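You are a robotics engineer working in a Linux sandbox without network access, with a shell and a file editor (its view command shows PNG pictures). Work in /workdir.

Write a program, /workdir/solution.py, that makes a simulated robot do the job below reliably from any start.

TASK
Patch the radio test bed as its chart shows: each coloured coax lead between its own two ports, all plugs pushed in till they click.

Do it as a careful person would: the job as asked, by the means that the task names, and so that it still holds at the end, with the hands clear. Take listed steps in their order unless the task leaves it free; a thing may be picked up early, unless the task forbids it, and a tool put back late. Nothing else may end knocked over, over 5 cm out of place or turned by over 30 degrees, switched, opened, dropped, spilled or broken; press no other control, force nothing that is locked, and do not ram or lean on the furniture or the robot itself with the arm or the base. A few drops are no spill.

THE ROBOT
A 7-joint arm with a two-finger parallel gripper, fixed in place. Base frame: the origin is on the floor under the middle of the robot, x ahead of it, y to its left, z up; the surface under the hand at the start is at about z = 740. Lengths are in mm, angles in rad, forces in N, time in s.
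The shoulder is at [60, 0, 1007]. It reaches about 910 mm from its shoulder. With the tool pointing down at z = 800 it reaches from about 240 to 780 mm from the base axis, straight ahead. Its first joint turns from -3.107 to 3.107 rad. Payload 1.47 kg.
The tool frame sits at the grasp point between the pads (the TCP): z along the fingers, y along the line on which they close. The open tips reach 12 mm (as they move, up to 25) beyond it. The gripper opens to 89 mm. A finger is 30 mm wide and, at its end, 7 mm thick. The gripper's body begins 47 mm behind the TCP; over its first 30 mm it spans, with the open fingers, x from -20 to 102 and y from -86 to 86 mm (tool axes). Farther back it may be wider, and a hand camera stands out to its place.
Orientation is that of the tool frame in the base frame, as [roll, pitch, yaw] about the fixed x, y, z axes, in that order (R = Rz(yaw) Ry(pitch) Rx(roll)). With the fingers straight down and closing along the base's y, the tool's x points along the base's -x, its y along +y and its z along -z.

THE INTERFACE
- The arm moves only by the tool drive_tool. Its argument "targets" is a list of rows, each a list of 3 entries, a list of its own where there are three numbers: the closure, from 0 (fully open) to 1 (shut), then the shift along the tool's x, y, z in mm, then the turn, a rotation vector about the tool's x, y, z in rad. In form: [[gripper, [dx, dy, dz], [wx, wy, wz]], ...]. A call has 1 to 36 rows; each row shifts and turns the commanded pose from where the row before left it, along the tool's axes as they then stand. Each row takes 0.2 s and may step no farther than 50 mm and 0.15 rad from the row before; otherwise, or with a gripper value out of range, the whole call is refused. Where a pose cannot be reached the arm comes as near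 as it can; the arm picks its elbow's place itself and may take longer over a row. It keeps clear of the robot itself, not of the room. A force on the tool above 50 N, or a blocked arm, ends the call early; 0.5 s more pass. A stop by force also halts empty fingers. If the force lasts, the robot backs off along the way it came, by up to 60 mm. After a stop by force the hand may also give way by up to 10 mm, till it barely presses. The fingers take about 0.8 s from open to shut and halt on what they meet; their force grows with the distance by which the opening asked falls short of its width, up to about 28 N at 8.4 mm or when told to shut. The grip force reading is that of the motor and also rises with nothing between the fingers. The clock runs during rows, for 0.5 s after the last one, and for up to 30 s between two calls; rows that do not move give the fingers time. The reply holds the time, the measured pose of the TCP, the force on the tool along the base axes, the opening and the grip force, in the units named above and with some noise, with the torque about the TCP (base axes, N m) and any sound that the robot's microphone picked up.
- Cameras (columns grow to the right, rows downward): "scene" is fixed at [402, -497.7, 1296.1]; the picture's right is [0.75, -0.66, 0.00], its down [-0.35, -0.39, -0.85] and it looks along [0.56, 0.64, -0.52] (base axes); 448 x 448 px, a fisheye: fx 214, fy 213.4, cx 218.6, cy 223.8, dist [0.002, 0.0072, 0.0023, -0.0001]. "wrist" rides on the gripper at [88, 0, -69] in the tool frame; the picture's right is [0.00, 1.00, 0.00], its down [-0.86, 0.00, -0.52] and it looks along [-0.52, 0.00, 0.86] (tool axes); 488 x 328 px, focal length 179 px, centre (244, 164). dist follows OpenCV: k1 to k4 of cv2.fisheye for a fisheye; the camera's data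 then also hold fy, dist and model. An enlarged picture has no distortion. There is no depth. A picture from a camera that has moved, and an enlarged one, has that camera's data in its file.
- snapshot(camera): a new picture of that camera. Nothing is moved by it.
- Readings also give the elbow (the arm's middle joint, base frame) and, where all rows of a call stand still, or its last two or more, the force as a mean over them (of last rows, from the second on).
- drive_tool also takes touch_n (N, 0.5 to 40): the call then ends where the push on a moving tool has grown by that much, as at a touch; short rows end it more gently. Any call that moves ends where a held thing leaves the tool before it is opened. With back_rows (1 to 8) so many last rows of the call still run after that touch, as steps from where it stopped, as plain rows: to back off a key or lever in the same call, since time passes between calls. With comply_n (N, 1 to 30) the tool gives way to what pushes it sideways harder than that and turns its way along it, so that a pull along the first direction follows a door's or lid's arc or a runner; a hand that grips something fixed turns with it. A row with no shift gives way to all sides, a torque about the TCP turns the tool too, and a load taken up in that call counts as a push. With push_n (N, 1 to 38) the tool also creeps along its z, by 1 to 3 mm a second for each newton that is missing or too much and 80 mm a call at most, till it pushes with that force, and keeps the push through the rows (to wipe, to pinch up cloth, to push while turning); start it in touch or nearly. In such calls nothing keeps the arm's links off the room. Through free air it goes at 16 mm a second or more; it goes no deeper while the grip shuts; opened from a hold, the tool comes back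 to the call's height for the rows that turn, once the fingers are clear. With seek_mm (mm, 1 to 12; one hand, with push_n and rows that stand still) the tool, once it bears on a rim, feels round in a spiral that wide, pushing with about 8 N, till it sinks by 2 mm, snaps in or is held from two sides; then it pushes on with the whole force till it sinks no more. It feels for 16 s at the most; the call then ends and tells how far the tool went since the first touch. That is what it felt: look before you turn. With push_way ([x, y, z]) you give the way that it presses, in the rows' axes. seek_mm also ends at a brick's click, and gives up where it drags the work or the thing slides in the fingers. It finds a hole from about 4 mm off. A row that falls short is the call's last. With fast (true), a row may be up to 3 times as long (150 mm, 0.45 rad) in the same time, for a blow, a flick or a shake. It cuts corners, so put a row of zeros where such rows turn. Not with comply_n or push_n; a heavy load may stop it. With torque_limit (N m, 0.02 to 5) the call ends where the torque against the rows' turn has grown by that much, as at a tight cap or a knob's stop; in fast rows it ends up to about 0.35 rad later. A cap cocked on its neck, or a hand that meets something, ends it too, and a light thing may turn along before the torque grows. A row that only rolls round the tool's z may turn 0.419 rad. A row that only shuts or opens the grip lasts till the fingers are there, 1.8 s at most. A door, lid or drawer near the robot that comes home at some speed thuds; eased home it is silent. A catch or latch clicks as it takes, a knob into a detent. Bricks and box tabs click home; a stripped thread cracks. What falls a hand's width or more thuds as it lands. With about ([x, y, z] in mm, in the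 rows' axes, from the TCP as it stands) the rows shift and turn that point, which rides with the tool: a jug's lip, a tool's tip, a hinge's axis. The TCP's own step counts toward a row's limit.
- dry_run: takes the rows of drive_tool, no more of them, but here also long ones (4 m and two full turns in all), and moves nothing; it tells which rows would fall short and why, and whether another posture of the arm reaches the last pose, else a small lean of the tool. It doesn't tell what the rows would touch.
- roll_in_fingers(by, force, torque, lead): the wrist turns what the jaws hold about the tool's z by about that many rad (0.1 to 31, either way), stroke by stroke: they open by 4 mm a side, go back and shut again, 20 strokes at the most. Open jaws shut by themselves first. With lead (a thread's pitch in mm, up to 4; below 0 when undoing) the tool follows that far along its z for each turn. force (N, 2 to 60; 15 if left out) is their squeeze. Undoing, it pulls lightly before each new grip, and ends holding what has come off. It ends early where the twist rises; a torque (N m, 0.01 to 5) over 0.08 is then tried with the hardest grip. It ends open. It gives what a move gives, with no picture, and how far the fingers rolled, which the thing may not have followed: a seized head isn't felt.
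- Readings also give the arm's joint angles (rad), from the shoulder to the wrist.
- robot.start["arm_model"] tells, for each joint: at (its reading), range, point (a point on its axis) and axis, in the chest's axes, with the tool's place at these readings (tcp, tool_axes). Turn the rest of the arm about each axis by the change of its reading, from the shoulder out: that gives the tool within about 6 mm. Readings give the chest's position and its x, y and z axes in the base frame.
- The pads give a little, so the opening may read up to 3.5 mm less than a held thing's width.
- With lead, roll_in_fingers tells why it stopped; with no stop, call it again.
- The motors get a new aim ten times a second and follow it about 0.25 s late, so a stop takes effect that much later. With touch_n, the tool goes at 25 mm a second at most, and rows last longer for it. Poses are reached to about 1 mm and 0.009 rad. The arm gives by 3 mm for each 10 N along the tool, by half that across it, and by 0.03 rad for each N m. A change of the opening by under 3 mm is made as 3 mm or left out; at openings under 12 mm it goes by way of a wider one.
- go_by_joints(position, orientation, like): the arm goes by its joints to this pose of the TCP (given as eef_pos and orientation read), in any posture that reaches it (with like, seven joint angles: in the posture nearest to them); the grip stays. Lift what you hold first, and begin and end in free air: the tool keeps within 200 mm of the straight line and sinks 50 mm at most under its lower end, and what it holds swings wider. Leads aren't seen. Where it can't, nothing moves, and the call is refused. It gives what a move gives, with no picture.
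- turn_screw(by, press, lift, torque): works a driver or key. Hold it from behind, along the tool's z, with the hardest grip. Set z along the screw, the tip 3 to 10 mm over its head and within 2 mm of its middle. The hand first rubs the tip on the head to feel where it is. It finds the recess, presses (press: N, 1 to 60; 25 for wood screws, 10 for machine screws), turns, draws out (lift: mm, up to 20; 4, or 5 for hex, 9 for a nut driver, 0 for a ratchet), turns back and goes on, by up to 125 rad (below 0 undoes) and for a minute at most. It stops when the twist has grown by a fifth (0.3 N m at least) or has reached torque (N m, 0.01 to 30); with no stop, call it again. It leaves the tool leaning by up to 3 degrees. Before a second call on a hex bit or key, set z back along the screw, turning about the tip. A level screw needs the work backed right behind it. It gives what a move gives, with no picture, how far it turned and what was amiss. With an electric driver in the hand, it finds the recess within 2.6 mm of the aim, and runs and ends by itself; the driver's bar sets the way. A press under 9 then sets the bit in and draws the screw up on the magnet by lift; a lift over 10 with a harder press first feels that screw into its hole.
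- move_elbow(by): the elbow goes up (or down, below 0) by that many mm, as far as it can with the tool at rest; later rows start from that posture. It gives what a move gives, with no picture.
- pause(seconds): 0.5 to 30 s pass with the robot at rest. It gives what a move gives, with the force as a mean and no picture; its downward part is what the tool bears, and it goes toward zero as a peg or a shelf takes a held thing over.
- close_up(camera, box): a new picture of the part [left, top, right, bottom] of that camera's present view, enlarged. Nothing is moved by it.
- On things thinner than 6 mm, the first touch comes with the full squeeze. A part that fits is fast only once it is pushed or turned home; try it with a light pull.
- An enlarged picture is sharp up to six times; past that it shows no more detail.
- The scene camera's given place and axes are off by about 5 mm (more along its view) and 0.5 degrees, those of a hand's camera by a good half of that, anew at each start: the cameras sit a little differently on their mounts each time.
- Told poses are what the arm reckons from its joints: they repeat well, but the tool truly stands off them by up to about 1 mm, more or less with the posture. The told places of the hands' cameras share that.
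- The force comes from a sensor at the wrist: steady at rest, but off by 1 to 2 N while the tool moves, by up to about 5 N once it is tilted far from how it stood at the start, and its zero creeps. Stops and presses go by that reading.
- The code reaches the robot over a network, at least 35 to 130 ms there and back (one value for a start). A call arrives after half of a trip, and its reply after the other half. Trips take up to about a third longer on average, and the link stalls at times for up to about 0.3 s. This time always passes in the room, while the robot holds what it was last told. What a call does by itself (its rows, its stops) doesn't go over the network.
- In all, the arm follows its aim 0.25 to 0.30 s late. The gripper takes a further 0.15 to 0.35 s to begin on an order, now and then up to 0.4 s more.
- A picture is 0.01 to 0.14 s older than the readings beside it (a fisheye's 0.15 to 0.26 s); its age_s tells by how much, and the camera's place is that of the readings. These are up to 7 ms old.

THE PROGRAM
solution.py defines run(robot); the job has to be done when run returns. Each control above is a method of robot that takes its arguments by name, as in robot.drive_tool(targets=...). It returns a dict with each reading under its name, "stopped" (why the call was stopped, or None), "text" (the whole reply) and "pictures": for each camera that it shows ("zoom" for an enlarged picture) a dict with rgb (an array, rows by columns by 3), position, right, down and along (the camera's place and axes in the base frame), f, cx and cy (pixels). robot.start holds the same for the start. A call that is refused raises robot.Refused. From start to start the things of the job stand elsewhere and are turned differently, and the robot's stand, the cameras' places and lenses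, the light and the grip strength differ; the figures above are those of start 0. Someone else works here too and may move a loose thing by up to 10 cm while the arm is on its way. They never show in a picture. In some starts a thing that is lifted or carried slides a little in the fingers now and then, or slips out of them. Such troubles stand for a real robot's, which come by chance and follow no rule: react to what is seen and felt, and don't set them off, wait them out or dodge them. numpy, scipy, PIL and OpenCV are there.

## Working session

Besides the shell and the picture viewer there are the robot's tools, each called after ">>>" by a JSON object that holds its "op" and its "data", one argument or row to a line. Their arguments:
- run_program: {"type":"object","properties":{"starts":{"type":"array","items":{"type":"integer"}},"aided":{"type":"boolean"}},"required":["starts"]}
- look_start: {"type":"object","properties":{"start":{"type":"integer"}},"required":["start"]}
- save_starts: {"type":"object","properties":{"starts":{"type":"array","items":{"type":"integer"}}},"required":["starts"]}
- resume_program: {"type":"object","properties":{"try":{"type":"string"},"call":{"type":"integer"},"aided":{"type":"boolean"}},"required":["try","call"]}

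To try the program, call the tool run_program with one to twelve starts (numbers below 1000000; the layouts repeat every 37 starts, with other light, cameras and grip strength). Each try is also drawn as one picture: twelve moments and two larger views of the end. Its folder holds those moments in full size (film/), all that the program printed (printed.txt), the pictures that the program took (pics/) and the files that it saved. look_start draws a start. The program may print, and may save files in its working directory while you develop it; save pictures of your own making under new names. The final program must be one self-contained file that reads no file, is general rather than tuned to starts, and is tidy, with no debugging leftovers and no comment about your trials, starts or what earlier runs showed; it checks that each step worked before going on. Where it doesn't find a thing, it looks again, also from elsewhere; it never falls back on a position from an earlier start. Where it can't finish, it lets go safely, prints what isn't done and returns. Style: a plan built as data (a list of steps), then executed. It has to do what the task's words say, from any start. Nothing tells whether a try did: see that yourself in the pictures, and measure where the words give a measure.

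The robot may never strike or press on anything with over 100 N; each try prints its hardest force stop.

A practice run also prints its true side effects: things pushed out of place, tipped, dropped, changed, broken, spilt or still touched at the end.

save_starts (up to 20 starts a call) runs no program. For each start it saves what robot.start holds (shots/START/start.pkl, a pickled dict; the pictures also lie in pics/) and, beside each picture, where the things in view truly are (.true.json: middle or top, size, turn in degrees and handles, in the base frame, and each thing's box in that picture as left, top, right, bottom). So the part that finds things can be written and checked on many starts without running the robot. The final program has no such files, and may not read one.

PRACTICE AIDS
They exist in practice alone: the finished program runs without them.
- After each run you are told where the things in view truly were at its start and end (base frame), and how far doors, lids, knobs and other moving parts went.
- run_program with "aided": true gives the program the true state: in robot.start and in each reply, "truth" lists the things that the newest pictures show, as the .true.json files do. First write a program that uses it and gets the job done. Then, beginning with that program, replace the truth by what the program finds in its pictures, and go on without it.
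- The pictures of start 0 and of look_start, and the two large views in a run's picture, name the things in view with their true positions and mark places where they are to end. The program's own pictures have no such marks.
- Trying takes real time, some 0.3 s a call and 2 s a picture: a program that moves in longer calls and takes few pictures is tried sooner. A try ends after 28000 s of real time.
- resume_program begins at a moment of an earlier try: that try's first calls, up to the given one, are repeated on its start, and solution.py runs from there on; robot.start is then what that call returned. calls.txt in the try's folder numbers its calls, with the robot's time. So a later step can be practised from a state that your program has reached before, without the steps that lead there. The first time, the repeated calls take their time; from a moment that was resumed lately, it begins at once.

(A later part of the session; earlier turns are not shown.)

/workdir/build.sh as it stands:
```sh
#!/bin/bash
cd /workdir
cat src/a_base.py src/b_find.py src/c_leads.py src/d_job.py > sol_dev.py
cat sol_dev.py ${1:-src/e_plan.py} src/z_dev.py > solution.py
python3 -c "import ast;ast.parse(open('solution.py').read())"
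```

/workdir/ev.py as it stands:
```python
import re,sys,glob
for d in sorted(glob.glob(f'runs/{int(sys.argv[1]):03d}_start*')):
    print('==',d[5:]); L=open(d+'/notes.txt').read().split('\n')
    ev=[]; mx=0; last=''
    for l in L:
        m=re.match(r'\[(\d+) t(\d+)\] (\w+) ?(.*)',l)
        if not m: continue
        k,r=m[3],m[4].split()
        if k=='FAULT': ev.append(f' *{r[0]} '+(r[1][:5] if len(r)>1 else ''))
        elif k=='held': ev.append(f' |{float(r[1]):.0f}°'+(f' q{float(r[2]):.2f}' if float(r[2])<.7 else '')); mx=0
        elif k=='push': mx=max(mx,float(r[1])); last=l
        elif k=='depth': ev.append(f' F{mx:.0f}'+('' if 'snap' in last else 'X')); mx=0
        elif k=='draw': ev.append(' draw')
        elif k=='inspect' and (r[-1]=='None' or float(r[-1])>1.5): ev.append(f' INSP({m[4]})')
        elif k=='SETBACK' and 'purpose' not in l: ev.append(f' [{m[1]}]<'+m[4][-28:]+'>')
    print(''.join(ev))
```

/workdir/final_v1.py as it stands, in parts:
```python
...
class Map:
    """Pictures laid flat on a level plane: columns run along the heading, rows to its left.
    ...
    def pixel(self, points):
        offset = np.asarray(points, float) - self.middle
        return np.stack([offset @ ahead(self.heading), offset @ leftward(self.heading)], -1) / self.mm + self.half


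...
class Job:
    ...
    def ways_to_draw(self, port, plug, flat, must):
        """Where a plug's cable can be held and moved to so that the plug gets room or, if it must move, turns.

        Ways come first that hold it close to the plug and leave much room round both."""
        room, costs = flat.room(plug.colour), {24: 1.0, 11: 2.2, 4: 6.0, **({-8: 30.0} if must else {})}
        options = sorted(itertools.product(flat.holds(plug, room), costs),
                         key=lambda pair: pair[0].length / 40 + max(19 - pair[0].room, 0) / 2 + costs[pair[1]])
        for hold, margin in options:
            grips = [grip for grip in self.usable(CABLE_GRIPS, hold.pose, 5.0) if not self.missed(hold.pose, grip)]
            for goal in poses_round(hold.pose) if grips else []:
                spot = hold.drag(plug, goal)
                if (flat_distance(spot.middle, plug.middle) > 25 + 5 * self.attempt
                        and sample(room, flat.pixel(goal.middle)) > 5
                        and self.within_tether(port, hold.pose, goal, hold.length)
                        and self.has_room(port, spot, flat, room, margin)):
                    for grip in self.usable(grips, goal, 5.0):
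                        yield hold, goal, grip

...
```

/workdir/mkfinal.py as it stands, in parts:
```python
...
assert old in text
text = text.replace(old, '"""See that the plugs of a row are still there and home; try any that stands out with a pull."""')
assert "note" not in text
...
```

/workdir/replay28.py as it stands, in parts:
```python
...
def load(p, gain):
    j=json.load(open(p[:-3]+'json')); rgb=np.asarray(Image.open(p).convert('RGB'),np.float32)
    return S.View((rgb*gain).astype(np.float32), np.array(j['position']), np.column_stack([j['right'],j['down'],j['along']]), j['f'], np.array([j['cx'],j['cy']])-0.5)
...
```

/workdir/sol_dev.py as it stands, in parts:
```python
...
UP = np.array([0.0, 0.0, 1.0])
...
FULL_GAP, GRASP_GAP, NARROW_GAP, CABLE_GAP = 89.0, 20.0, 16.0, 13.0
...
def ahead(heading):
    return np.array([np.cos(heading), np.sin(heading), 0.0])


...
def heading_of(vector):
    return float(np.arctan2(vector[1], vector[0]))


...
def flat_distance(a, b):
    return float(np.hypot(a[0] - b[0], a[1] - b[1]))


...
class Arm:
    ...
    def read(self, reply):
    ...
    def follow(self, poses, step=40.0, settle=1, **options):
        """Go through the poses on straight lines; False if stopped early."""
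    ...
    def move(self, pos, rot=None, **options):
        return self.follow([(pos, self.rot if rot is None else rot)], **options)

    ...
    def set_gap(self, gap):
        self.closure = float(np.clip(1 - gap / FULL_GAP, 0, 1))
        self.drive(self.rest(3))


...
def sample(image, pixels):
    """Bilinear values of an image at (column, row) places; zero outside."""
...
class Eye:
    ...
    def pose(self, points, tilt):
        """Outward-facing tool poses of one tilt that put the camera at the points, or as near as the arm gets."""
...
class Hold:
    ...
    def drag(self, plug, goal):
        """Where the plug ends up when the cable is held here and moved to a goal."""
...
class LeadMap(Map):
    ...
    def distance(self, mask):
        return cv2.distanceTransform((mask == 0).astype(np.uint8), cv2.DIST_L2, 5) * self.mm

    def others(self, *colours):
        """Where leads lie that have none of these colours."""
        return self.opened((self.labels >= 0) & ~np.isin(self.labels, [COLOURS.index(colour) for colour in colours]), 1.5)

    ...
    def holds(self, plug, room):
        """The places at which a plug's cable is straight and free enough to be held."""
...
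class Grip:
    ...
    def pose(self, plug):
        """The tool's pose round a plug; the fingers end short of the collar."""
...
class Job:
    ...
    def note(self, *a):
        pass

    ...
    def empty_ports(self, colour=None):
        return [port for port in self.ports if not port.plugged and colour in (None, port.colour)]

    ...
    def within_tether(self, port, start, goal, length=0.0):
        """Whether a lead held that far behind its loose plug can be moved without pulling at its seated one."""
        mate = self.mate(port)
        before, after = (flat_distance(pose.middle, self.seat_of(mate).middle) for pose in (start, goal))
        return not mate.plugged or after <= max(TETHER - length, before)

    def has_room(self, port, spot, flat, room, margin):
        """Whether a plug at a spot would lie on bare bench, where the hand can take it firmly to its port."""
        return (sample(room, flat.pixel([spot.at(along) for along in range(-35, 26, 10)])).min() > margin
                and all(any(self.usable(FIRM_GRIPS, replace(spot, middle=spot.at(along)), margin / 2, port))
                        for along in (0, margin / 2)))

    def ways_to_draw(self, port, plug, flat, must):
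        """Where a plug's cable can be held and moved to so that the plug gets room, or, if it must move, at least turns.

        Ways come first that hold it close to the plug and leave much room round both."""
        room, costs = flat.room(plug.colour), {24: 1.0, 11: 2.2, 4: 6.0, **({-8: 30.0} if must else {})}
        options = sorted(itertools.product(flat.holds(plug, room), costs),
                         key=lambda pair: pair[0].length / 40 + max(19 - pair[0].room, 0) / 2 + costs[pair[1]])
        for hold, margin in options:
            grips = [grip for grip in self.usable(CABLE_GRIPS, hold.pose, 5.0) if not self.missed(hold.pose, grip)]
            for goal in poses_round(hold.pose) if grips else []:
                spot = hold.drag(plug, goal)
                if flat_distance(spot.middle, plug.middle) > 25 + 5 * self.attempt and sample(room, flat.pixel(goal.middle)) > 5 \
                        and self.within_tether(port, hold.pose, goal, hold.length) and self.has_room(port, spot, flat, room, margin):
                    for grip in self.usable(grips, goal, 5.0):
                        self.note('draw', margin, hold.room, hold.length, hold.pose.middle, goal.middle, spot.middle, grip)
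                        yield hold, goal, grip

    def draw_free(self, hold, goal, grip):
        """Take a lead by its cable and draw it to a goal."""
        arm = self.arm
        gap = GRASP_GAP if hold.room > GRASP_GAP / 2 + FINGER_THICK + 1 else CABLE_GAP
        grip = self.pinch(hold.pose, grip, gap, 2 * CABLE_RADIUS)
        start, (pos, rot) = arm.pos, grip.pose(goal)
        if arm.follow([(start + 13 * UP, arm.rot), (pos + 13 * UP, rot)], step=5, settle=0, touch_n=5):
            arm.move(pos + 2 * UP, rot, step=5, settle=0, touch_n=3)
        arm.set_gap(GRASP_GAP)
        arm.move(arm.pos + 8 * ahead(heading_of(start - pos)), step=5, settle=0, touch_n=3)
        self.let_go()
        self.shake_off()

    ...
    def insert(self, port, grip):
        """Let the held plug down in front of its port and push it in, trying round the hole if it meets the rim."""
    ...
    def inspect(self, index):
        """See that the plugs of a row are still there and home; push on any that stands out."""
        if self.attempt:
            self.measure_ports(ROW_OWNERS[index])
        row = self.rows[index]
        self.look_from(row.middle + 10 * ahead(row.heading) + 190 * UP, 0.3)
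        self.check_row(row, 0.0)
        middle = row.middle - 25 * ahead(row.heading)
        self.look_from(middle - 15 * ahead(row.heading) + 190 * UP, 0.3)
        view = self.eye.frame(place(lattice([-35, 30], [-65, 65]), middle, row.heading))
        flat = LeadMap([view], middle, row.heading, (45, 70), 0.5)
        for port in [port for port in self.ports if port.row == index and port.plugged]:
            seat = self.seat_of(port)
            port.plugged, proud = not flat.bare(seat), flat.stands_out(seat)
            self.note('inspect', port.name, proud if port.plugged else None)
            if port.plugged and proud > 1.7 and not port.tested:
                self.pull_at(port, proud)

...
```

```bash
cd /workdir && python3 ev.py 30 2>&1 | cut -c1-700; echo; grep -v "push\|lifted\|carried" runs/030_start141/notes.txt | cut -c1-190 | head -150
```

```text
== 030_start100
 |2° F14 |2° F18 |-1° F13 [68]<ngers came down on something> draw |1° F16 |1° F20 |1° F11 |2° F13 |1° F16 |1° F13 |1° F14 |1° F11 |0° F14
== 030_start104
 |0° F12 draw |1° F12 draw |1° F14 draw |-2° F17 |2° F14 draw |1° F23 |2° F10 |1° F16 |1° F11 |1° F15 |1° F14 |1° F13
== 030_start108
 |3° F12 |1° F14 [60]<annot be taken where it lies> [78]<annot be taken where it lies> |3° F16 draw |2° F12 draw |2° F14 |1° F15 |3° F13 |2° F13 |2° F11 |2° F14 [194]<annot be taken where it lies> [212]<annot be taken where it lies> |2° F13 |2° F16
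== 030_start141
 |1° F23 draw |2° F12 draw |6° F14 draw |0° q0.50 [97]< shifted between the fingers> draw |3° F23 |7° F14 draw [169]<ngers came down on something> [187]<ngers came down on something> draw |9° F12X F13X F14X F14X F13X F13X F13X F22 |3° F14 |3° F16 |4° F13 |1° F20 |2° F22 |3° F10
== 030_start145
 |2° F15 |2° F19 [60]<annot be taken where it lies> [78]<annot be taken where it lies> |2° F21 draw |1° F14 draw |-5° F14 |1° F17 |2° F12 |2° F20 |1° F13 |1° F12 [194]<annot be taken where it lies> [212]<annot be taken where it lies> |0° F15 |1° F14
== 030_start61
 |5° F12 |2° F12 |3° F17 |4° F14 |2° F12 |1° F14 |2° F16 |1° F23 |2° F11 |3° F11 |2° F12 |1° F12
== 030_start63
 |1° F14 |-0° F15 |0° F13 |-1° F11 |1° F16 |0° F11 |1° F12 |0° F21 |1° F12 |-1° F19 |-0° F13 |-1° F18
== 030_start65
 draw |2° F11 |2° F13 |2° F12 |2° F13 |3° F11 [92]< or slipped as it was lifted> |0° F18 draw |2° F10 |1° F17 |1° F13 |0° F14 |1° F15 |1° F12
== 030_start67
 |2° F20 draw |2° F13 draw |3° F10 [88]<ngers came down on something> [106]<annot be taken where it lies> [124]<annot be taken where it lies> |3° F17 draw |3° F15 [181]<s far along as the tool got)> |3° F14 |2° F22 |1° F24 |2° F13 |2° F20 |2° F10 |3° F14
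== 030_start68
 |-0° F15 |-1° F12 |2° F11 |3° F14 |1° F12 |-1° F10 |1° F12 |0° F11 |0° F15 |0° F10 [150]<annot be taken where it lies> [168]<annot be taken where it lies> |0° F13 |2° F13
== 030_start71
 |3° F11 |-0° F16 [59]<annot be taken where it lies> [77]<annot be taken where it lies> |2° F14 [104]<ngers came down on something> draw |-6° F12 |2° F18 draw |2° F14 |2° F12 |2° F17 |2° F20 |2° F12 [211]<annot be taken where it lies> [229]<annot be taken where it lies> |2° F15 |1° F19
== 030_start72
 |1° F13 |-2° F22 |0° F15 draw |2° F17 |-0° F23 |-0° F11 draw |2° F13 |1° F18 |0° F10 |1° F16 |0° F11 |1° F20

[5 t29] bench 739.900 [1.89, 0.15, 2.77]
[8 t35] transmitter [189.13, 608.21, 779.9] 0.705 1.000
[12 t43] emulator [346.77, 462.05, 779.9] 0.814 1.000
[15 t46] emulator [467.62, 348.54, 779.9] 0.816 1.000
[19 t53] receiver [613.79, 213.39, 779.9] 0.539 1.000
[34 t67] covers {'red': {'yellow'}, 'blue': {'red', 'yellow'}}
[34 t67] order ['yellow', 'red', 'blue', 'green', 'purple', 'orange']
[41 t79] IN 1 yellow [322.61, 366.0, 746.4] -0.016 [Grip(tilt=0.0, back=0.0, lift=1.5, pitch=0.0)] 8 
[41 t89] touch 0.200 [0.39, 0.2, -1.3]
[41 t91] pinched 12.700 1.000
[42 t101] lettering 0.986 [0.0, -0.5]
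[43 t101] held -0.800 0.997 0.759
[43 t119] depth 1.186 [-0.3, -0.37, -0.33]
[50 t130] transmitter B yellow [142.6, 626.12, 746.4] 1.156 [Grip(tilt=0.15, back=7.0, lift=1.5, pitch=0.0)] 3 hard
[50 t130] draw 24 25.454 39.000 [127.16, 590.31, 746.4] [52.04, 524.3, 746.4] [48.43, 563.12, 746.4] Grip(tilt=0.0, back=0.0, lift=0.6, pitch=0.0)
[50 t139] touch -0.200 [-0.1, 0.13, -0.8]
[50 t142] pinched 3.600 1.100
[57 t174] transmitter B yellow [47.52, 563.72, 746.4] 1.640 [Grip(tilt=0.0, back=0.0, lift=1.5, pitch=0.0)] 8 
[57 t183] touch -0.200 [0.06, 0.37, -1.7]
[57 t185] pinched 12.700 1.200
[58 t195] lettering 0.973 [0.9, -1.3]
[59 t195] held -0.130 1.742 0.945
[59 t210] depth -0.697 [-0.83, 0.17, -0.19]
[72 t225] transmitter A red [108.55, 674.42, 746.4] 1.188 [Grip(tilt=0.15, back=13.0, lift=1.5, pitch=0.0)] 1 hard
[72 t225] draw 24 24.001 39.000 [94.54, 638.03, 746.4] [22.63, 616.73, 746.4] [17.48, 655.38, 746.4] Grip(tilt=0.0, back=0.0, lift=0.6, pitch=0.0)
[72 t236] touch -0.300 [-0.97, 0.93, -0.9]
[72 t238] pinched 3.600 0.900
[79 t266] transmitter A red [15.55, 655.92, 746.4] 1.766 [Grip(tilt=0.0, back=0.0, lift=1.5, pitch=0.0)] 8 
[79 t275] touch -0.100 [-0.01, 0.36, -1.6]
[79 t278] pinched 12.700 2.000
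[80 t288] lettering 0.984 [0.1, 0.3]
[81 t288] held 1.330 5.752 0.968
[81 t303] depth -0.598 [-1.15, -0.1, -0.1]
[88 t314] IN 2 red [292.69, 448.1, 746.4] 0.338 [] 0 crowdedhard
[88 t314] draw 11 10.828 93.000 [202.25, 430.43, 746.4] [127.39, 435.08, 746.4] [220.1, 442.38, 746.4] Grip(tilt=0.0, back=0.0, lift=0.6, pitch=0.0)
[88 t325] touch 0.100 [0.34, 0.4, -0.5]
[88 t328] pinched 4.100 -0.200
[88 t342] hooked [150.7, 438.0, 854.8] [3.1, 6.1, -2.7]
[88 t347] hooked [156.7, 443.8, 851.4] [5.5, 7.9, -4.1]
[95 t358] IN 2 red [237.86, 442.77, 746.4] 0.544 [Grip(tilt=0.0, back=0.0, lift=1.5, pitch=0.0)] 8 crowded
[95 t370] touch -0.100 [0.17, 0.04, -4.9]
[95 t373] pinched 12.700 4.600
[96 t381] lettering 0.992 [-0.1, 0.2]
[97 t381] held -0.670 0.435 0.496
[97 t381] SETBACK the red plug has shifted between the fingers
[100 t400] transmitter [192.46, 596.8, 779.9] 0.782 1.000
[104 t408] emulator [346.93, 462.05, 779.9] 0.814 1.000
[107 t412] emulator [467.29, 348.75, 779.9] 0.816 1.000
[115 t422] IN 2 red [253.24, 397.41, 746.4] 0.314 [] 0 hard
[115 t422] draw 24 33.585 120.000 [137.56, 397.05, 746.4] [-11.3, 468.23, 746.4] [104.62, 437.19, 746.4] Grip(tilt=0.0, back=0.0, lift=0.6, pitch=0.0)
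[115 t432] touch -0.100 [0.15, -0.24, -0.7]
[115 t435] pinched 4.100 0.300
[122 t470] IN 2 red [109.77, 425.06, 746.4] 0.120 [Grip(tilt=0.0, back=0.0, lift=1.5, pitch=0.0)] 8 
[122 t479] touch 0.100 [0.18, 0.66, -1.4]
[122 t482] pinched 12.700 1.100
[123 t495] lettering 0.994 [0.3, -0.3]
[124 t495] held -0.270 2.876 0.945
[124 t513] depth 0.614 [-1.0, -0.57, -0.11]
[147 t538] transmitter C blue [65.77, 737.7, 746.4] 1.296 [Grip(tilt=0.15, back=0.0, lift=1.5, pitch=0.0)] 5 
[147 t546] touch -0.361 [-0.62, 0.44, -1.86]
[147 t549] pinched 12.700 1.200
[148 t565] lettering 0.956 [0.4, -0.9]
[149 t565] held 0.200 7.380 0.840
[149 t581] depth 0.950 [0.65, 0.43, -1.64]
[156 t592] IN 3 blue [269.93, 472.98, 746.4] 1.068 [Grip(tilt=0.0, back=13.0, lift=1.5, pitch=0.0)] 1 hard
[156 t592] draw 24 16.586 39.000 [250.62, 439.11, 746.4] [240.36, 339.63, 746.4] [273.54, 360.1, 746.4] Grip(tilt=0.0, back=0.0, lift=0.6, pitch=0.0)
[156 t603] touch -0.200 [-1.12, 0.54, -0.8]
[156 t606] pinched 3.600 0.300
[156 t618] hooked [246.0, 415.2, 827.4] [0.4, 3.3, -1.1]
[156 t622] hooked [244.3, 416.7, 827.8] [-0.2, 6.6, -1.7]
[156 t628] hooked [243.9, 417.9, 829.1] [-0.5, 6.0, -1.9]
[156 t633] hooked [243.4, 424.8, 828.8] [0.6, 8.4, -4.7]
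[169 t647] IN 3 blue [290.53, 426.46, 746.4] 1.070 [Grip(tilt=0.0, back=0.0, lift=1.5, pitch=0.0)] 8 crowded
[169 t657] touch 27.700 [-0.25, 0.4, 22.9]
[169 t657] SETBACK the fingers came down on something
[172 t666] transmitter [195.63, 590.64, 779.9] 0.828 1.000
[176 t674] emulator [346.66, 461.72, 779.9] 0.815 1.000
[179 t677] emulator [467.49, 348.91, 779.9] 0.815 1.000
[187 t688] IN 3 blue [292.31, 425.4, 746.4] 1.062 [Grip(tilt=0.0, back=7.0, lift=1.5, pitch=0.0)] 8 crowdedhard
[187 t703] touch 12.800 [-0.18, 0.86, 8.0]
[187 t703] SETBACK the fingers came down on something
[190 t712] transmitter [195.23, 590.57, 779.9] 0.828 1.000
[194 t720] emulator [346.59, 461.87, 779.9] 0.814 1.000
[197 t724] emulator [467.57, 348.79, 779.9] 0.815 1.000
[205 t734] IN 3 blue [301.84, 420.85, 746.4] 0.924 [Grip(tilt=0.0, back=0.0, lift=1.5, pitch=0.0)] 8 crowdedhard
[205 t734] draw 11 28.750 111.000 [218.27, 353.98, 746.4] [126.51, 491.12, 746.4] [229.54, 449.82, 746.4] Grip(tilt=0.0, back=0.0, lift=0.6, pitch=0.0)
[205 t744] touch -0.100 [0.43, 0.13, -0.7]
[205 t747] pinched 3.600 0.900
[212 t782] IN 3 blue [229.95, 414.15, 746.4] -0.899 [Grip(tilt=0.0, back=0.0, lift=1.5, pitch=0.0)] 8 crowded
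[212 t793] touch -0.100 [-0.02, 0.25, -4.9]
[212 t795] pinched 13.900 4.900
[213 t805] lettering 0.999 [0.2, -0.7]
[214 t805] held -3.400 9.351 0.883
[214 t816] depth -7.533 [-0.41, 0.37, 0.74]
[214 t825] depth -7.343 [-1.12, 0.01, 0.57]
[214 t834] depth -7.348 [-0.4, 0.35, 0.97]
[214 t844] depth -7.161 [-0.51, 0.44, 0.73]
[214 t854] depth -7.445 [-1.08, 0.07, 0.6]
[214 t862] depth -7.303 [-1.05, -0.04, 0.71]
[214 t872] depth -7.614 [-0.71, 0.33, 0.83]
[214 t887] depth 0.440 [-0.78, 0.56, 0.95]
[221 t899] receiver B green [718.29, 72.47, 746.4] 0.166 [Grip(tilt=0.0, back=0.0, lift=1.5, pitch=0.0)] 8 
[221 t909] touch -0.500 [-0.37, -0.47, -2.0]
[221 t912] pinched 12.700 1.400
[222 t926] lettering 0.964 [0.1, -0.4]
[223 t926] held 0.800 2.739 0.974
[223 t941] depth -0.245 [0.81, 0.88, -1.27]
[230 t952] OUT 1 green [457.1, 296.91, 746.4] 0.520 [Grip(tilt=0.0, back=0.0, lift=1.5, pitch=0.0)] 8 
[230 t961] touch -0.300 [0.0, 0.17, -1.8]
[230 t963] pinched 12.700 1.900
[231 t971] lettering 0.985 [0.1, -0.1]
[232 t971] held 0.000 2.876 0.984
[232 t985] depth -0.219 [-0.65, 0.17, 0.92]
[239 t997] receiver A purple [600.56, 45.34, 746.4] 0.058 [Grip(tilt=0.0, back=0.0, lift=1.5, pitch=0.0)] 8 
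[239 t1007] touch -0.300 [-0.47, 0.11, -1.8]
[239 t1010] pinched 12.700 1.300
[240 t1023] lettering 0.976 [-0.2, -0.2]
[241 t1023] held -0.600 3.701 0.974
[241 t1037] depth 0.200 [-0.74, 0.47, 0.6]
[248 t1048] OUT 3 purple [351.53, 295.6, 746.4] 1.110 [Grip(tilt=0.0, back=0.0, lift=1.5, pitch=0.0)] 8 
[248 t1057] touch 0.000 [0.74, 0.78, -1.5]
[248 t1060] pinched 12.700 1.500
[249 t1070] lettering 0.995 [0.2, 0.2]
[250 t1070] held -1.070 1.455 0.986
[250 t1084] depth 0.641 [-0.45, -0.44, 0.37]
[257 t1096] OUT 2 orange [277.8, 270.02, 746.4] 1.342 [Grip(tilt=0.0, back=0.0, lift=1.5, pitch=0.0)] 8 
[257 t1105] touch 0.000 [0.36, 0.42, -1.5]
[257 t1108] pinched 12.700 1.500
[258 t1120] lettering 0.996 [-0.3, 0.1]
[259 t1120] held -0.670 2.475 0.988
[259 t1138] depth 0.518 [-0.78, 0.29, 0.15]
[266 t1150] receiver C orange [473.06, -4.04, 746.4] -0.707 [Grip(tilt=0.0, back=0.0, lift=1.5, pitch=0.0)] 8 
[266 t1160] touch -0.100 [1.0, -0.36, -1.6]
[266 t1163] pinched 12.700 1.200
[267 t1176] lettering 0.981 [-0.2, 0.0]
[268 t1176] held -0.730 2.659 0.980
[268 t1190] depth 1.219 [-0.96, 1.06, -0.1]
[269 t1198] lettering 1.000 [0.2, 0.2]
[270 t1200] inspect transmitter A -1.500
[270 t1200] inspect transmitter B -0.500
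[270 t1200] inspect transmitter C -2.500
[271 t1202] lettering 1.001 [0.1, 0.8]
[272 t1203] inspect IN 1 -1.000
[272 t1203] inspect IN 2 -1.500
[272 t1203] inspect IN 3 -2.500
[273 t1205] lettering 0.999 [0.2, -0.1]
[274 t1207] inspect OUT 1 -2.000
[274 t1207] inspect OUT 2 -2.000
[274 t1207] inspect OUT 3 -2.000
[275 t1209] lettering 0.998 [0.1, 0.1]
```

View /workdir/runs/030_start141/film.png

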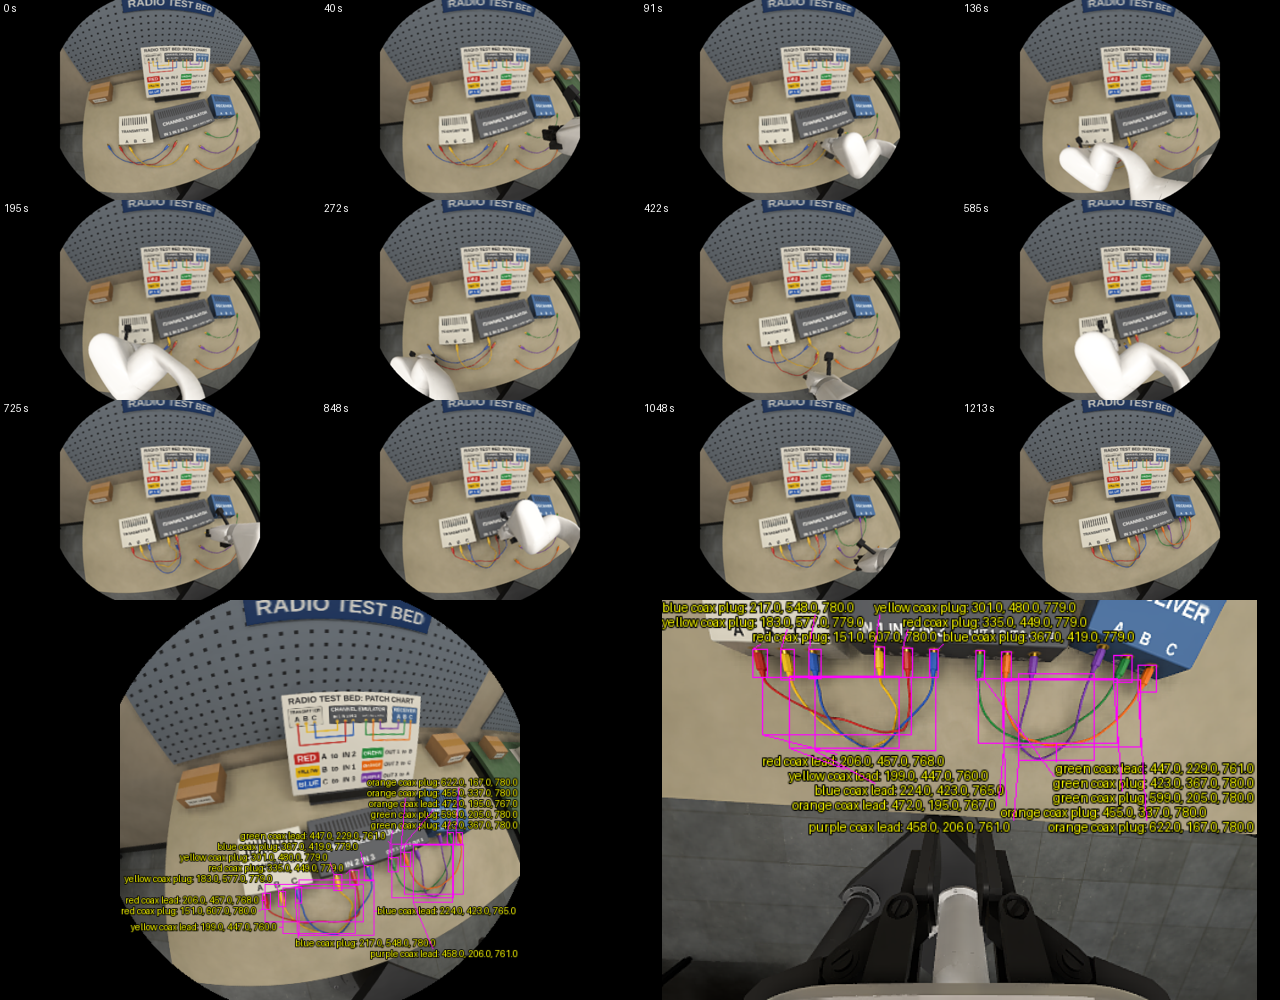

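```bash
cd /workdir && python3 - <<'EOF'
import pickle, numpy as np
T=pickle.load(open('runs/030_start141/log.pkl','rb'))['trace']
for lo,hi in ((324,400),(602,668)):
    for t in T:
        if lo<=t[0]<=hi: print(round(t[0],1),t[1],t[2],t[4],t[5],t[6][:20],str(t[7])[:50],t[8])
    print()
EOF
grep -c hooked runs/0{22,27,30}_start*/notes.txt | grep -v ":0"; grep -c "draw " runs/0{22,27,30}_start*/notes.txt | awk -F: '{s+=$2} END {print s" draws"}'
```

```text
324.2 move [196.5, 431.0, 765.0] [0.3, 0.3, 1.1] 12.7  stopped in row 7: the force on the tool changed by 88
325.4 touch [196.6, 431.2, 765.0] [0.1, 0.0, 3.0] 12.7  None 88
326.6 pinch [195.8, 430.5, 764.8] [0.4, 0.4, 0.9] 12.7  None 88
328.2 pinch [195.7, 430.5, 764.8] [0.1, 0.4, 0.6] 4.1  None 88
332.1 draw_free [138.3, 435.1, 778.8] [2.1, 1.1, 0.7] 4.1  stopped in row 17: the force on the tool changed b 88
333.7 draw_free [139.8, 434.7, 778.9] [3.2, 1.8, 1.0] 19.7  None 88
334.7 move [146.4, 433.9, 778.0] [0.5, 0.8, 0.4] 19.7  None 88
335.9 let_go [146.5, 434.0, 778.1] [0.5, 1.0, 0.6] 19.7  None 88
339.3 let_go [147.3, 434.3, 849.3] [1.9, 2.4, -1.1] 19.7  None 88
341.1 shake_off [148.6, 436.0, 850.1] [4.5, 6.7, -3.0] 49.7  None 88
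342.2 move [150.7, 438.0, 854.8] [3.1, 6.1, -2.7] 49.7  stopped in row 2: the force on the tool changed by 88
343.1 move [148.0, 435.1, 849.4] [4.9, 7.5, -3.2] 49.7  None 88
345.9 shake_off [153.9, 442.1, 850.0] [7.4, 12.0, -6.1] 85.9  None 88
347.0 move [156.7, 443.8, 851.4] [5.5, 7.9, -4.1] 87.6  stopped in row 2: the force on the tool changed by 88
348.0 move [157.4, 444.7, 851.6] [3.3, 6.5, -2.9] 88.1  stopped in row 2: the force on the tool changed by 88
350.0 shake_off [155.2, 442.6, 852.4] [1.0, 1.6, -0.3] 20.4  None 88
354.2 travel [155.7, 371.5, 1249.4] [0.2, 0.0, 0.8] 20.4  None 88
357.9 travel [161.5, 400.2, 886.5] [0.4, 0.6, 0.1] 20.4  None 94
359.4 pinch [161.4, 400.0, 886.3] [0.2, 0.2, 0.5] 16.3  None 95
360.8 travel [233.8, 440.1, 849.3] [0.7, 0.5, 0.3] 16.3  None 95
361.8 move [231.9, 439.4, 850.8] [0.5, 0.7, 0.6] 16.3  None 95
362.8 move [232.8, 440.1, 849.3] [0.1, 0.3, 0.4] 16.3  None 95
366.8 move [232.9, 439.6, 774.5] [0.3, -0.1, 0.4] 16.3  None 95
368.8 move [232.9, 439.7, 764.8] [0.2, 0.4, 0.9] 16.3  stopped in row 7: the force on the tool changed by 95
369.9 touch [232.9, 439.7, 764.8] [0.0, -0.4, 2.9] 16.1  None 95
371.1 pinch [232.9, 439.5, 769.4] [0.2, 0.1, 0.6] 16.3  None 95
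372.9 pinch [232.9, 439.5, 769.4] [0.2, 0.1, 0.6] 12.7  None 95
376.9 carry [233.3, 439.8, 850.2] [0.2, 0.2, -0.8] 12.7  None 95
381.3 travel [315.5, 432.7, 846.8] [-6.7, 1.2, -4.0] 12.7  None 95
386.1 travel [249.7, 391.4, 849.8] [1.8, 5.9, -4.6] 12.7  None 97
390.0 move [246.3, 388.4, 771.3] [0.2, 0.3, 0.7] 12.7  None 97
391.6 let_go [246.3, 388.3, 771.3] [0.1, 0.2, 0.6] 19.9  None 97
395.3 let_go [246.4, 388.9, 850.0] [1.1, 1.9, -1.1] 19.9  None 97
397.9 travel [170.7, 530.5, 1083.2] [-0.1, 0.3, 0.6] 19.9  None 97

602.8 touch [246.1, 434.7, 764.7] [-0.5, -0.4, 3.3] 12.7  None 156
604.0 pinch [246.1, 434.7, 764.8] [-0.2, 0.1, 1.2] 12.7  None 156
605.8 pinch [246.0, 434.6, 765.0] [-0.1, 0.1, 0.8] 3.6  None 156
608.6 draw_free [242.8, 405.3, 778.9] [1.3, 2.6, 0.6] 3.6  stopped in row 11: the force on the tool changed b 156
610.2 draw_free [242.2, 405.4, 778.4] [0.0, 2.6, 0.8] 19.2  None 156
611.2 move [243.3, 411.7, 778.0] [-0.5, 0.6, 0.8] 19.2  None 156
612.4 let_go [243.7, 412.3, 777.9] [-0.4, 0.5, 0.8] 19.2  None 156
615.2 let_go [245.3, 414.1, 824.7] [1.7, 3.4, -1.7] 19.2  stopped in row 6: the force on the tool changed by 156
617.4 shake_off [245.4, 415.0, 824.3] [-0.2, 2.2, -0.5] 24.7  None 156
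618.5 move [246.0, 415.2, 827.4] [0.4, 3.3, -1.1] 24.7  stopped in row 2: the force on the tool changed by 156
619.3 move [245.3, 413.9, 824.8] [0.4, 3.2, -1.1] 24.7  None 156
621.0 shake_off [243.4, 415.9, 824.8] [-0.6, 5.6, -1.5] 43.7  None 156
622.1 move [244.3, 416.7, 827.8] [-0.2, 6.6, -1.7] 43.7  stopped in row 2: the force on the tool changed by 156
623.2 move [244.2, 415.9, 826.2] [-0.5, 7.0, -2.5] 43.7  stopped in row 1: the force on the tool changed by 156
625.1 shake_off [246.1, 413.3, 827.2] [0.8, 4.1, -0.2] 19.9  None 156
626.9 shake_off [244.4, 416.1, 827.2] [-0.5, 6.3, -2.0] 48.7  None 156
628.0 move [243.9, 417.9, 829.1] [-0.5, 6.0, -1.9] 48.7  stopped in row 1: the force on the tool changed by 156
629.0 move [243.9, 417.6, 828.2] [-0.9, 5.8, -1.9] 48.7  stopped in row 1: the force on the tool changed by 156
631.5 shake_off [243.3, 422.5, 827.1] [-0.1, 11.1, -5.2] 86.4  None 156
632.6 move [243.4, 424.8, 828.8] [0.6, 8.4, -4.7] 87.6  stopped in row 2: the force on the tool changed by 156
633.6 move [242.3, 425.6, 828.4] [0.1, 7.6, -4.1] 87.6  stopped in row 2: the force on the tool changed by 156
635.8 shake_off [243.2, 423.1, 830.1] [0.0, 2.0, 0.7] 20.4  None 156
638.8 travel [160.4, 361.4, 1248.8] [-0.2, -0.2, 1.3] 20.4  None 156
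641.6 travel [21.7, 435.6, 1250.3] [-0.5, 0.3, 0.8] 20.4  None 162
647.3 travel [245.4, 351.5, 886.0] [0.2, 0.3, 0.6] 20.4  None 168
648.9 pinch [245.3, 351.5, 886.2] [-0.1, 0.3, 1.0] 16.3  None 169
650.3 travel [287.9, 421.1, 849.3] [0.2, 0.8, 0.6] 16.3  None 169
652.9 move [287.3, 420.8, 810.2] [-0.3, -0.4, 1.6] 16.3  stopped in row 10: the force on the tool changed b 169
655.8 move [287.6, 421.4, 792.8] [-0.4, -0.5, 3.7] 16.3  stopped in row 11: the force on the tool changed b 169
657.0 touch [287.4, 421.6, 792.6] [-0.2, -0.4, 3.6] 16.3  None 169
658.1 let_go [287.0, 421.3, 792.1] [-0.4, -0.5, 3.6] 19.9  None 169
661.0 let_go [287.9, 421.2, 849.3] [-0.2, 0.1, 1.0] 20.4  None 169
663.6 travel [173.8, 518.5, 1084.1] [-0.4, 0.2, 1.1] 20.4  None 169
666.0 travel [142.0, 485.5, 873.4] [-0.3, 0.5, 0.6] 20.4  None 170
667.5 move [192.0, 536.8, 873.2] [0.2, 0.7, 0.8] 20.4  None 172

runs/030_start104/notes.txt:1
runs/030_start141/notes.txt:6
49 draws
```

```bash
cd /workdir && cat > maps141.py <<'EOF'
import pickle, glob, numpy as np, cv2, sys
from PIL import Image
import final_v1 as S
from replay28 import load
d='runs/030_start141'
log=pickle.load(open(d+'/log.pkl','rb'))['log']
pics=sorted((p for p in glob.glob(d+'/pics/*.png') if not p.split('/')[-1].startswith('000')), key=lambda p:int(p.split('/')[-1].split('_')[0]))
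out=[]
for end,marks in ((88,[(202.25,430.43),(127.39,435.08)]),(95,[]),(156,[(250.62,439.11),(240.36,339.63)]),(169,[])):
    idx=[i for i in range(end-13,end) if 'survey' in log[i]['tag']][-12:]
    vs=[]
    for i in idx[::-1]:
        v=load(pics[i],log[i]['gain']); v.position=log[i]['position']; vs.append(v)
    m=S.Map(vs,[200,490,750],np.radians(-45),(200,190),0.9)
    img=np.clip(m.rgb,0,255).astype(np.uint8).copy()
    if marks:
        a,b=[tuple(m.pixel(np.r_[p,750]).astype(int)) for p in marks]; cv2.arrowedLine(img,a,b,(0,0,0),1)
    out.append(img[::-1])
Image.fromarray(np.hstack(out)).save('maps141.png')
EOF
python3 maps141.py
```

```text
(no output)
```

View /workdir/maps141.png

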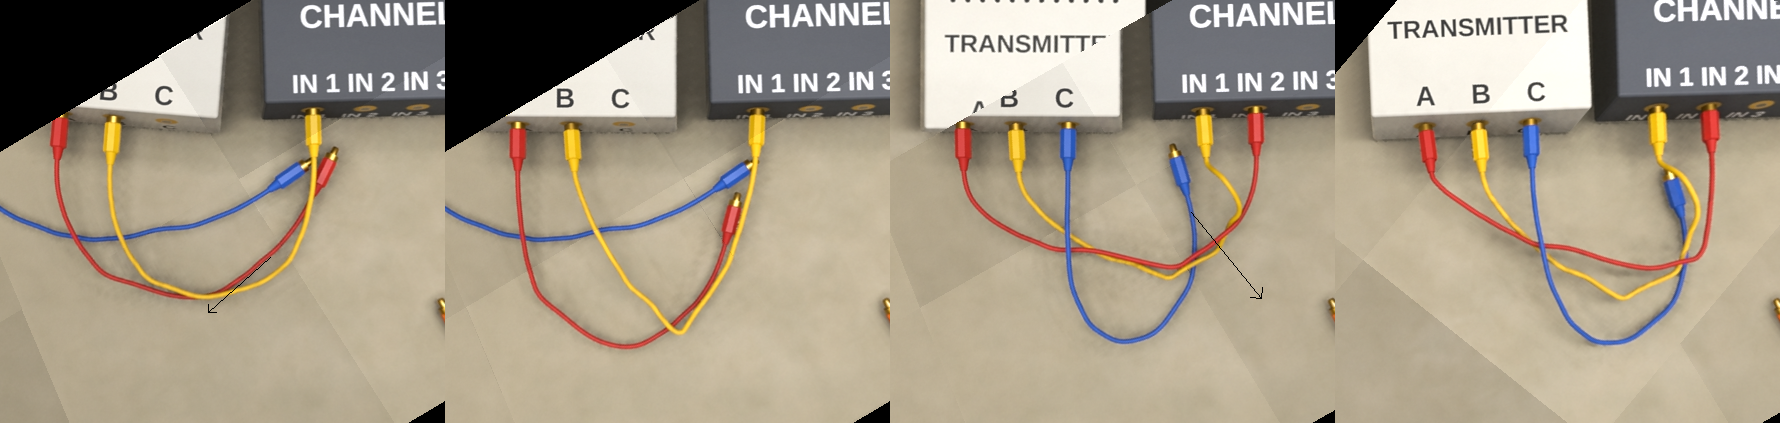

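```bash
cd /workdir && python3 - <<'EOF'
import pickle, re
for s,pat in ((67,'far along'),(65,'snagged')):
    N=open(f'runs/030_start{s}/notes.txt').read().splitlines()
    i=next(k for k,l in enumerate(N) if pat in l)
    print('\n'.join(l[:330] for l in N[i-4:i+1]))
    t0=float(re.search(r't(\d+)\]',N[i]).group(1))
    for t in pickle.load(open(f'runs/030_start{s}/log.pkl','rb'))['trace']:
        if t0-7<=t[0]<=t0+16: print('   ',round(t[0],1),t[1],t[2],t[4],t[5],t[6][:20],str(t[7])[:70])
EOF
cp -r src src_v5 && python3 - <<'EOF'
p='/workdir/src/d_job.py'
t=open(p).read()
def sub(old,new):
    global t
    assert t.count(old)==1,old
    t=t.replace(old,new)
sub('''        """Where a plug's cable can be held and moved to so that the plug gets room, or, if it must move, at least turns.

        Ways come first that hold it close to the plug and leave much room round both."""
        room, costs = flat.room(plug.colour), {24: 1.0, 11: 2.2, 4: 6.0, **({-8: 30.0} if must else {})}
        options = sorted(itertools.product(flat.holds(plug, room), costs),
                         key=lambda pair: pair[0].length / 40 + max(19 - pair[0].room, 0) / 2 + costs[pair[1]])
        for hold, margin in options:
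''','''        """Where a plug's cable can be held and moved to so that the plug gets room or, if it must move, turns.

        Ways come first that cross no finished lead, hold the cable close to the plug and leave much room."""
        room, costs = flat.room(plug.colour), {24: 1.0, 11: 2.2, 4: 6.0, **({-8: 30.0} if must else {})}
        finished = flat.distance(flat.others(*{other.colour for other in self.empty_ports()}))

        def cost(option):
            hold, margin, crossing = option
            return hold.length / 40 + max(19 - hold.room, 0) / 2 + costs[margin] + 8 * crossing

        for hold, margin, crossing in sorted(itertools.product(flat.holds(plug, room), costs, (False, True)), key=cost):
''')
sub('''                spot = hold.drag(plug, goal)
                if flat_distance(spot.middle, plug.middle) > 25 + 5 * self.attempt and sample(room, flat.pixel(goal.middle)) > 5 \\
                        and self.within_tether(port, hold.pose, goal, hold.length) and self.has_room(port, spot, flat, room, margin):
''','''                spot, path = hold.drag(plug, goal), flat.pixel(np.linspace(hold.pose.middle, goal.middle, 40))
                if (flat_distance(spot.middle, plug.middle) > 25 + 5 * self.attempt
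                        and sample(room, path[-1]) > 5 and (sample(finished, path).min() < 5) == crossing
                        and self.within_tether(port, hold.pose, goal, hold.length)
                        and self.has_room(port, spot, flat, room, margin)):
''')
sub("self.note('draw', margin,","self.note('draw', 'crossing' * crossing, margin,")
sub('''        """Take a lead by its cable and draw it to a goal."""
''','''        """Take a lead by its cable and draw it to a goal. If something goes taut, give it slack before rising."""
''')
sub('''        if arm.follow([(start + 13 * UP, arm.rot), (pos + 13 * UP, rot)], step=5, settle=0, touch_n=5):
            arm.move(pos + 2 * UP, rot, step=5, settle=0, touch_n=3)
        arm.set_gap(GRASP_GAP)
        arm.move(arm.pos + 8 * ahead(heading_of(start - pos)), step=5, settle=0, touch_n=3)
''','''        arrived = arm.follow([(start + 13 * UP, arm.rot), (pos + 13 * UP, rot)], step=5, settle=0, touch_n=5)
        if arrived:
            arm.move(pos + 2 * UP, rot, step=5, settle=0, touch_n=3)
        arm.set_gap(GRASP_GAP)
        slack = 8.0 if arrived else np.clip(flat_distance(arm.pos, start), 8, 45)
        self.note('drawn', arrived, slack)
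        arm.move(arm.pos + slack * ahead(heading_of(start - pos)), step=5, settle=0, touch_n=3)
''')
sub('"""See that the plugs of a row are still there and home; push on any that stands out."""','"""See that the plugs of a row are still there and home; try any that stands out with a pull."""')
open(p,'w').write(t)
EOF
./build.sh && python3 - <<'EOF'
import numpy as np, cv2, sys
sys.path.insert(0,'/workdir')
import sol_dev as S
d=cv2.distanceTransform(np.ones((761,761),np.uint8),cv2.DIST_L2,5)
print(d.min(), d.max(), S.sample(d*1.0,np.array([[3.3,4.4],[900,900.]])), S.sample(d, np.array([3.,4.])))
EOF
```

```text
[181 t586] IN 2 red [320.47, 394.67, 747.2] 0.184 [Grip(tilt=0.0, back=0.0, lift=1.5, pitch=0.0)] 8 crowded
[181 t597] touch 0.100 [0.63, -0.17, -4.7]
[181 t600] pinched 13.300 4.700
[181 t604] lifted [0.1, 0.7, -5.7]
[181 t606] SETBACK the arm did not get to its place (stopped in row 9: the force on the tool changed by as much as was asked; the commanded pose now lies on the row's line, as far along as the tool got)
    599.5 pinch [314.6, 392.7, 770.5] [-1.0, -0.7, 0.2] 13.3  None
    603.6 carry [314.8, 393.2, 849.0] [0.1, 0.7, -5.7] 12.9  None
    606.1 travel [320.6, 421.9, 842.3] [-0.3, -4.6, -4.5] 12.9  stopped in row 9: the force on the tool changed by as much as was aske
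    608.6 travel [299.2, 406.5, 847.5] [2.2, -1.0, -4.7] 12.9  stopped in row 3: the force on the tool changed by as much as was aske
    612.3 move [297.8, 406.0, 771.0] [0.0, 0.0, 1.3] 12.9  None
    614.0 let_go [297.8, 405.7, 771.0] [0.1, -0.1, 0.8] 20.1  None
    617.8 let_go [296.8, 406.2, 850.5] [-0.4, -0.2, 0.3] 20.1  None
[85 t346] depth -0.233 [-0.41, -1.73, 0.69]
[92 t358] IN 1 yellow [296.89, 470.59, 746.4] 0.834 [Grip(tilt=0.0, back=0.0, lift=1.5, pitch=0.0)] 8 
[92 t366] touch 0.300 [-0.56, 0.45, -1.2]
[92 t369] pinched 12.900 1.400
[92 t373] SETBACK the yellow lead snagged or slipped as it was lifted
    366.4 touch [292.3, 466.6, 765.2] [-0.5, 0.1, 2.4] 19.9  None
    367.6 pinch [291.9, 466.3, 766.6] [-0.2, 0.4, 0.4] 19.9  None
    369.4 pinch [291.9, 466.3, 766.6] [-0.4, 0.4, 0.5] 12.9  None
    372.7 carry [292.7, 466.8, 837.7] [-0.5, 0.3, 0.4] 0.0  stopped in row 4: the held thing left the tool; the commanded pose is 
    374.4 let_go [292.6, 466.6, 838.1] [-0.3, 0.4, 0.2] 19.9  None
    375.7 let_go [293.0, 466.6, 850.1] [-0.4, 0.4, 0.3] 19.9  None
    378.4 travel [203.6, 559.1, 1085.5] [-0.4, 0.3, 0.4] 19.9  None
    380.8 travel [172.3, 524.6, 876.0] [-0.5, 0.6, -0.2] 19.9  None
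    382.5 move [219.0, 579.7, 875.5] [0.0, 0.7, 0.1] 19.9  None
    386.4 travel [386.0, 368.1, 1086.7] [-0.4, 0.1, 0.3] 19.9  None
    389.0 travel [302.5, 382.2, 875.3] [-0.5, 0.7, 0.1] 19.9  None
3.4028235e+38 3.4028235e+38 [3.4028233e+38 0.0000000e+00] 3.4028235e+38
```

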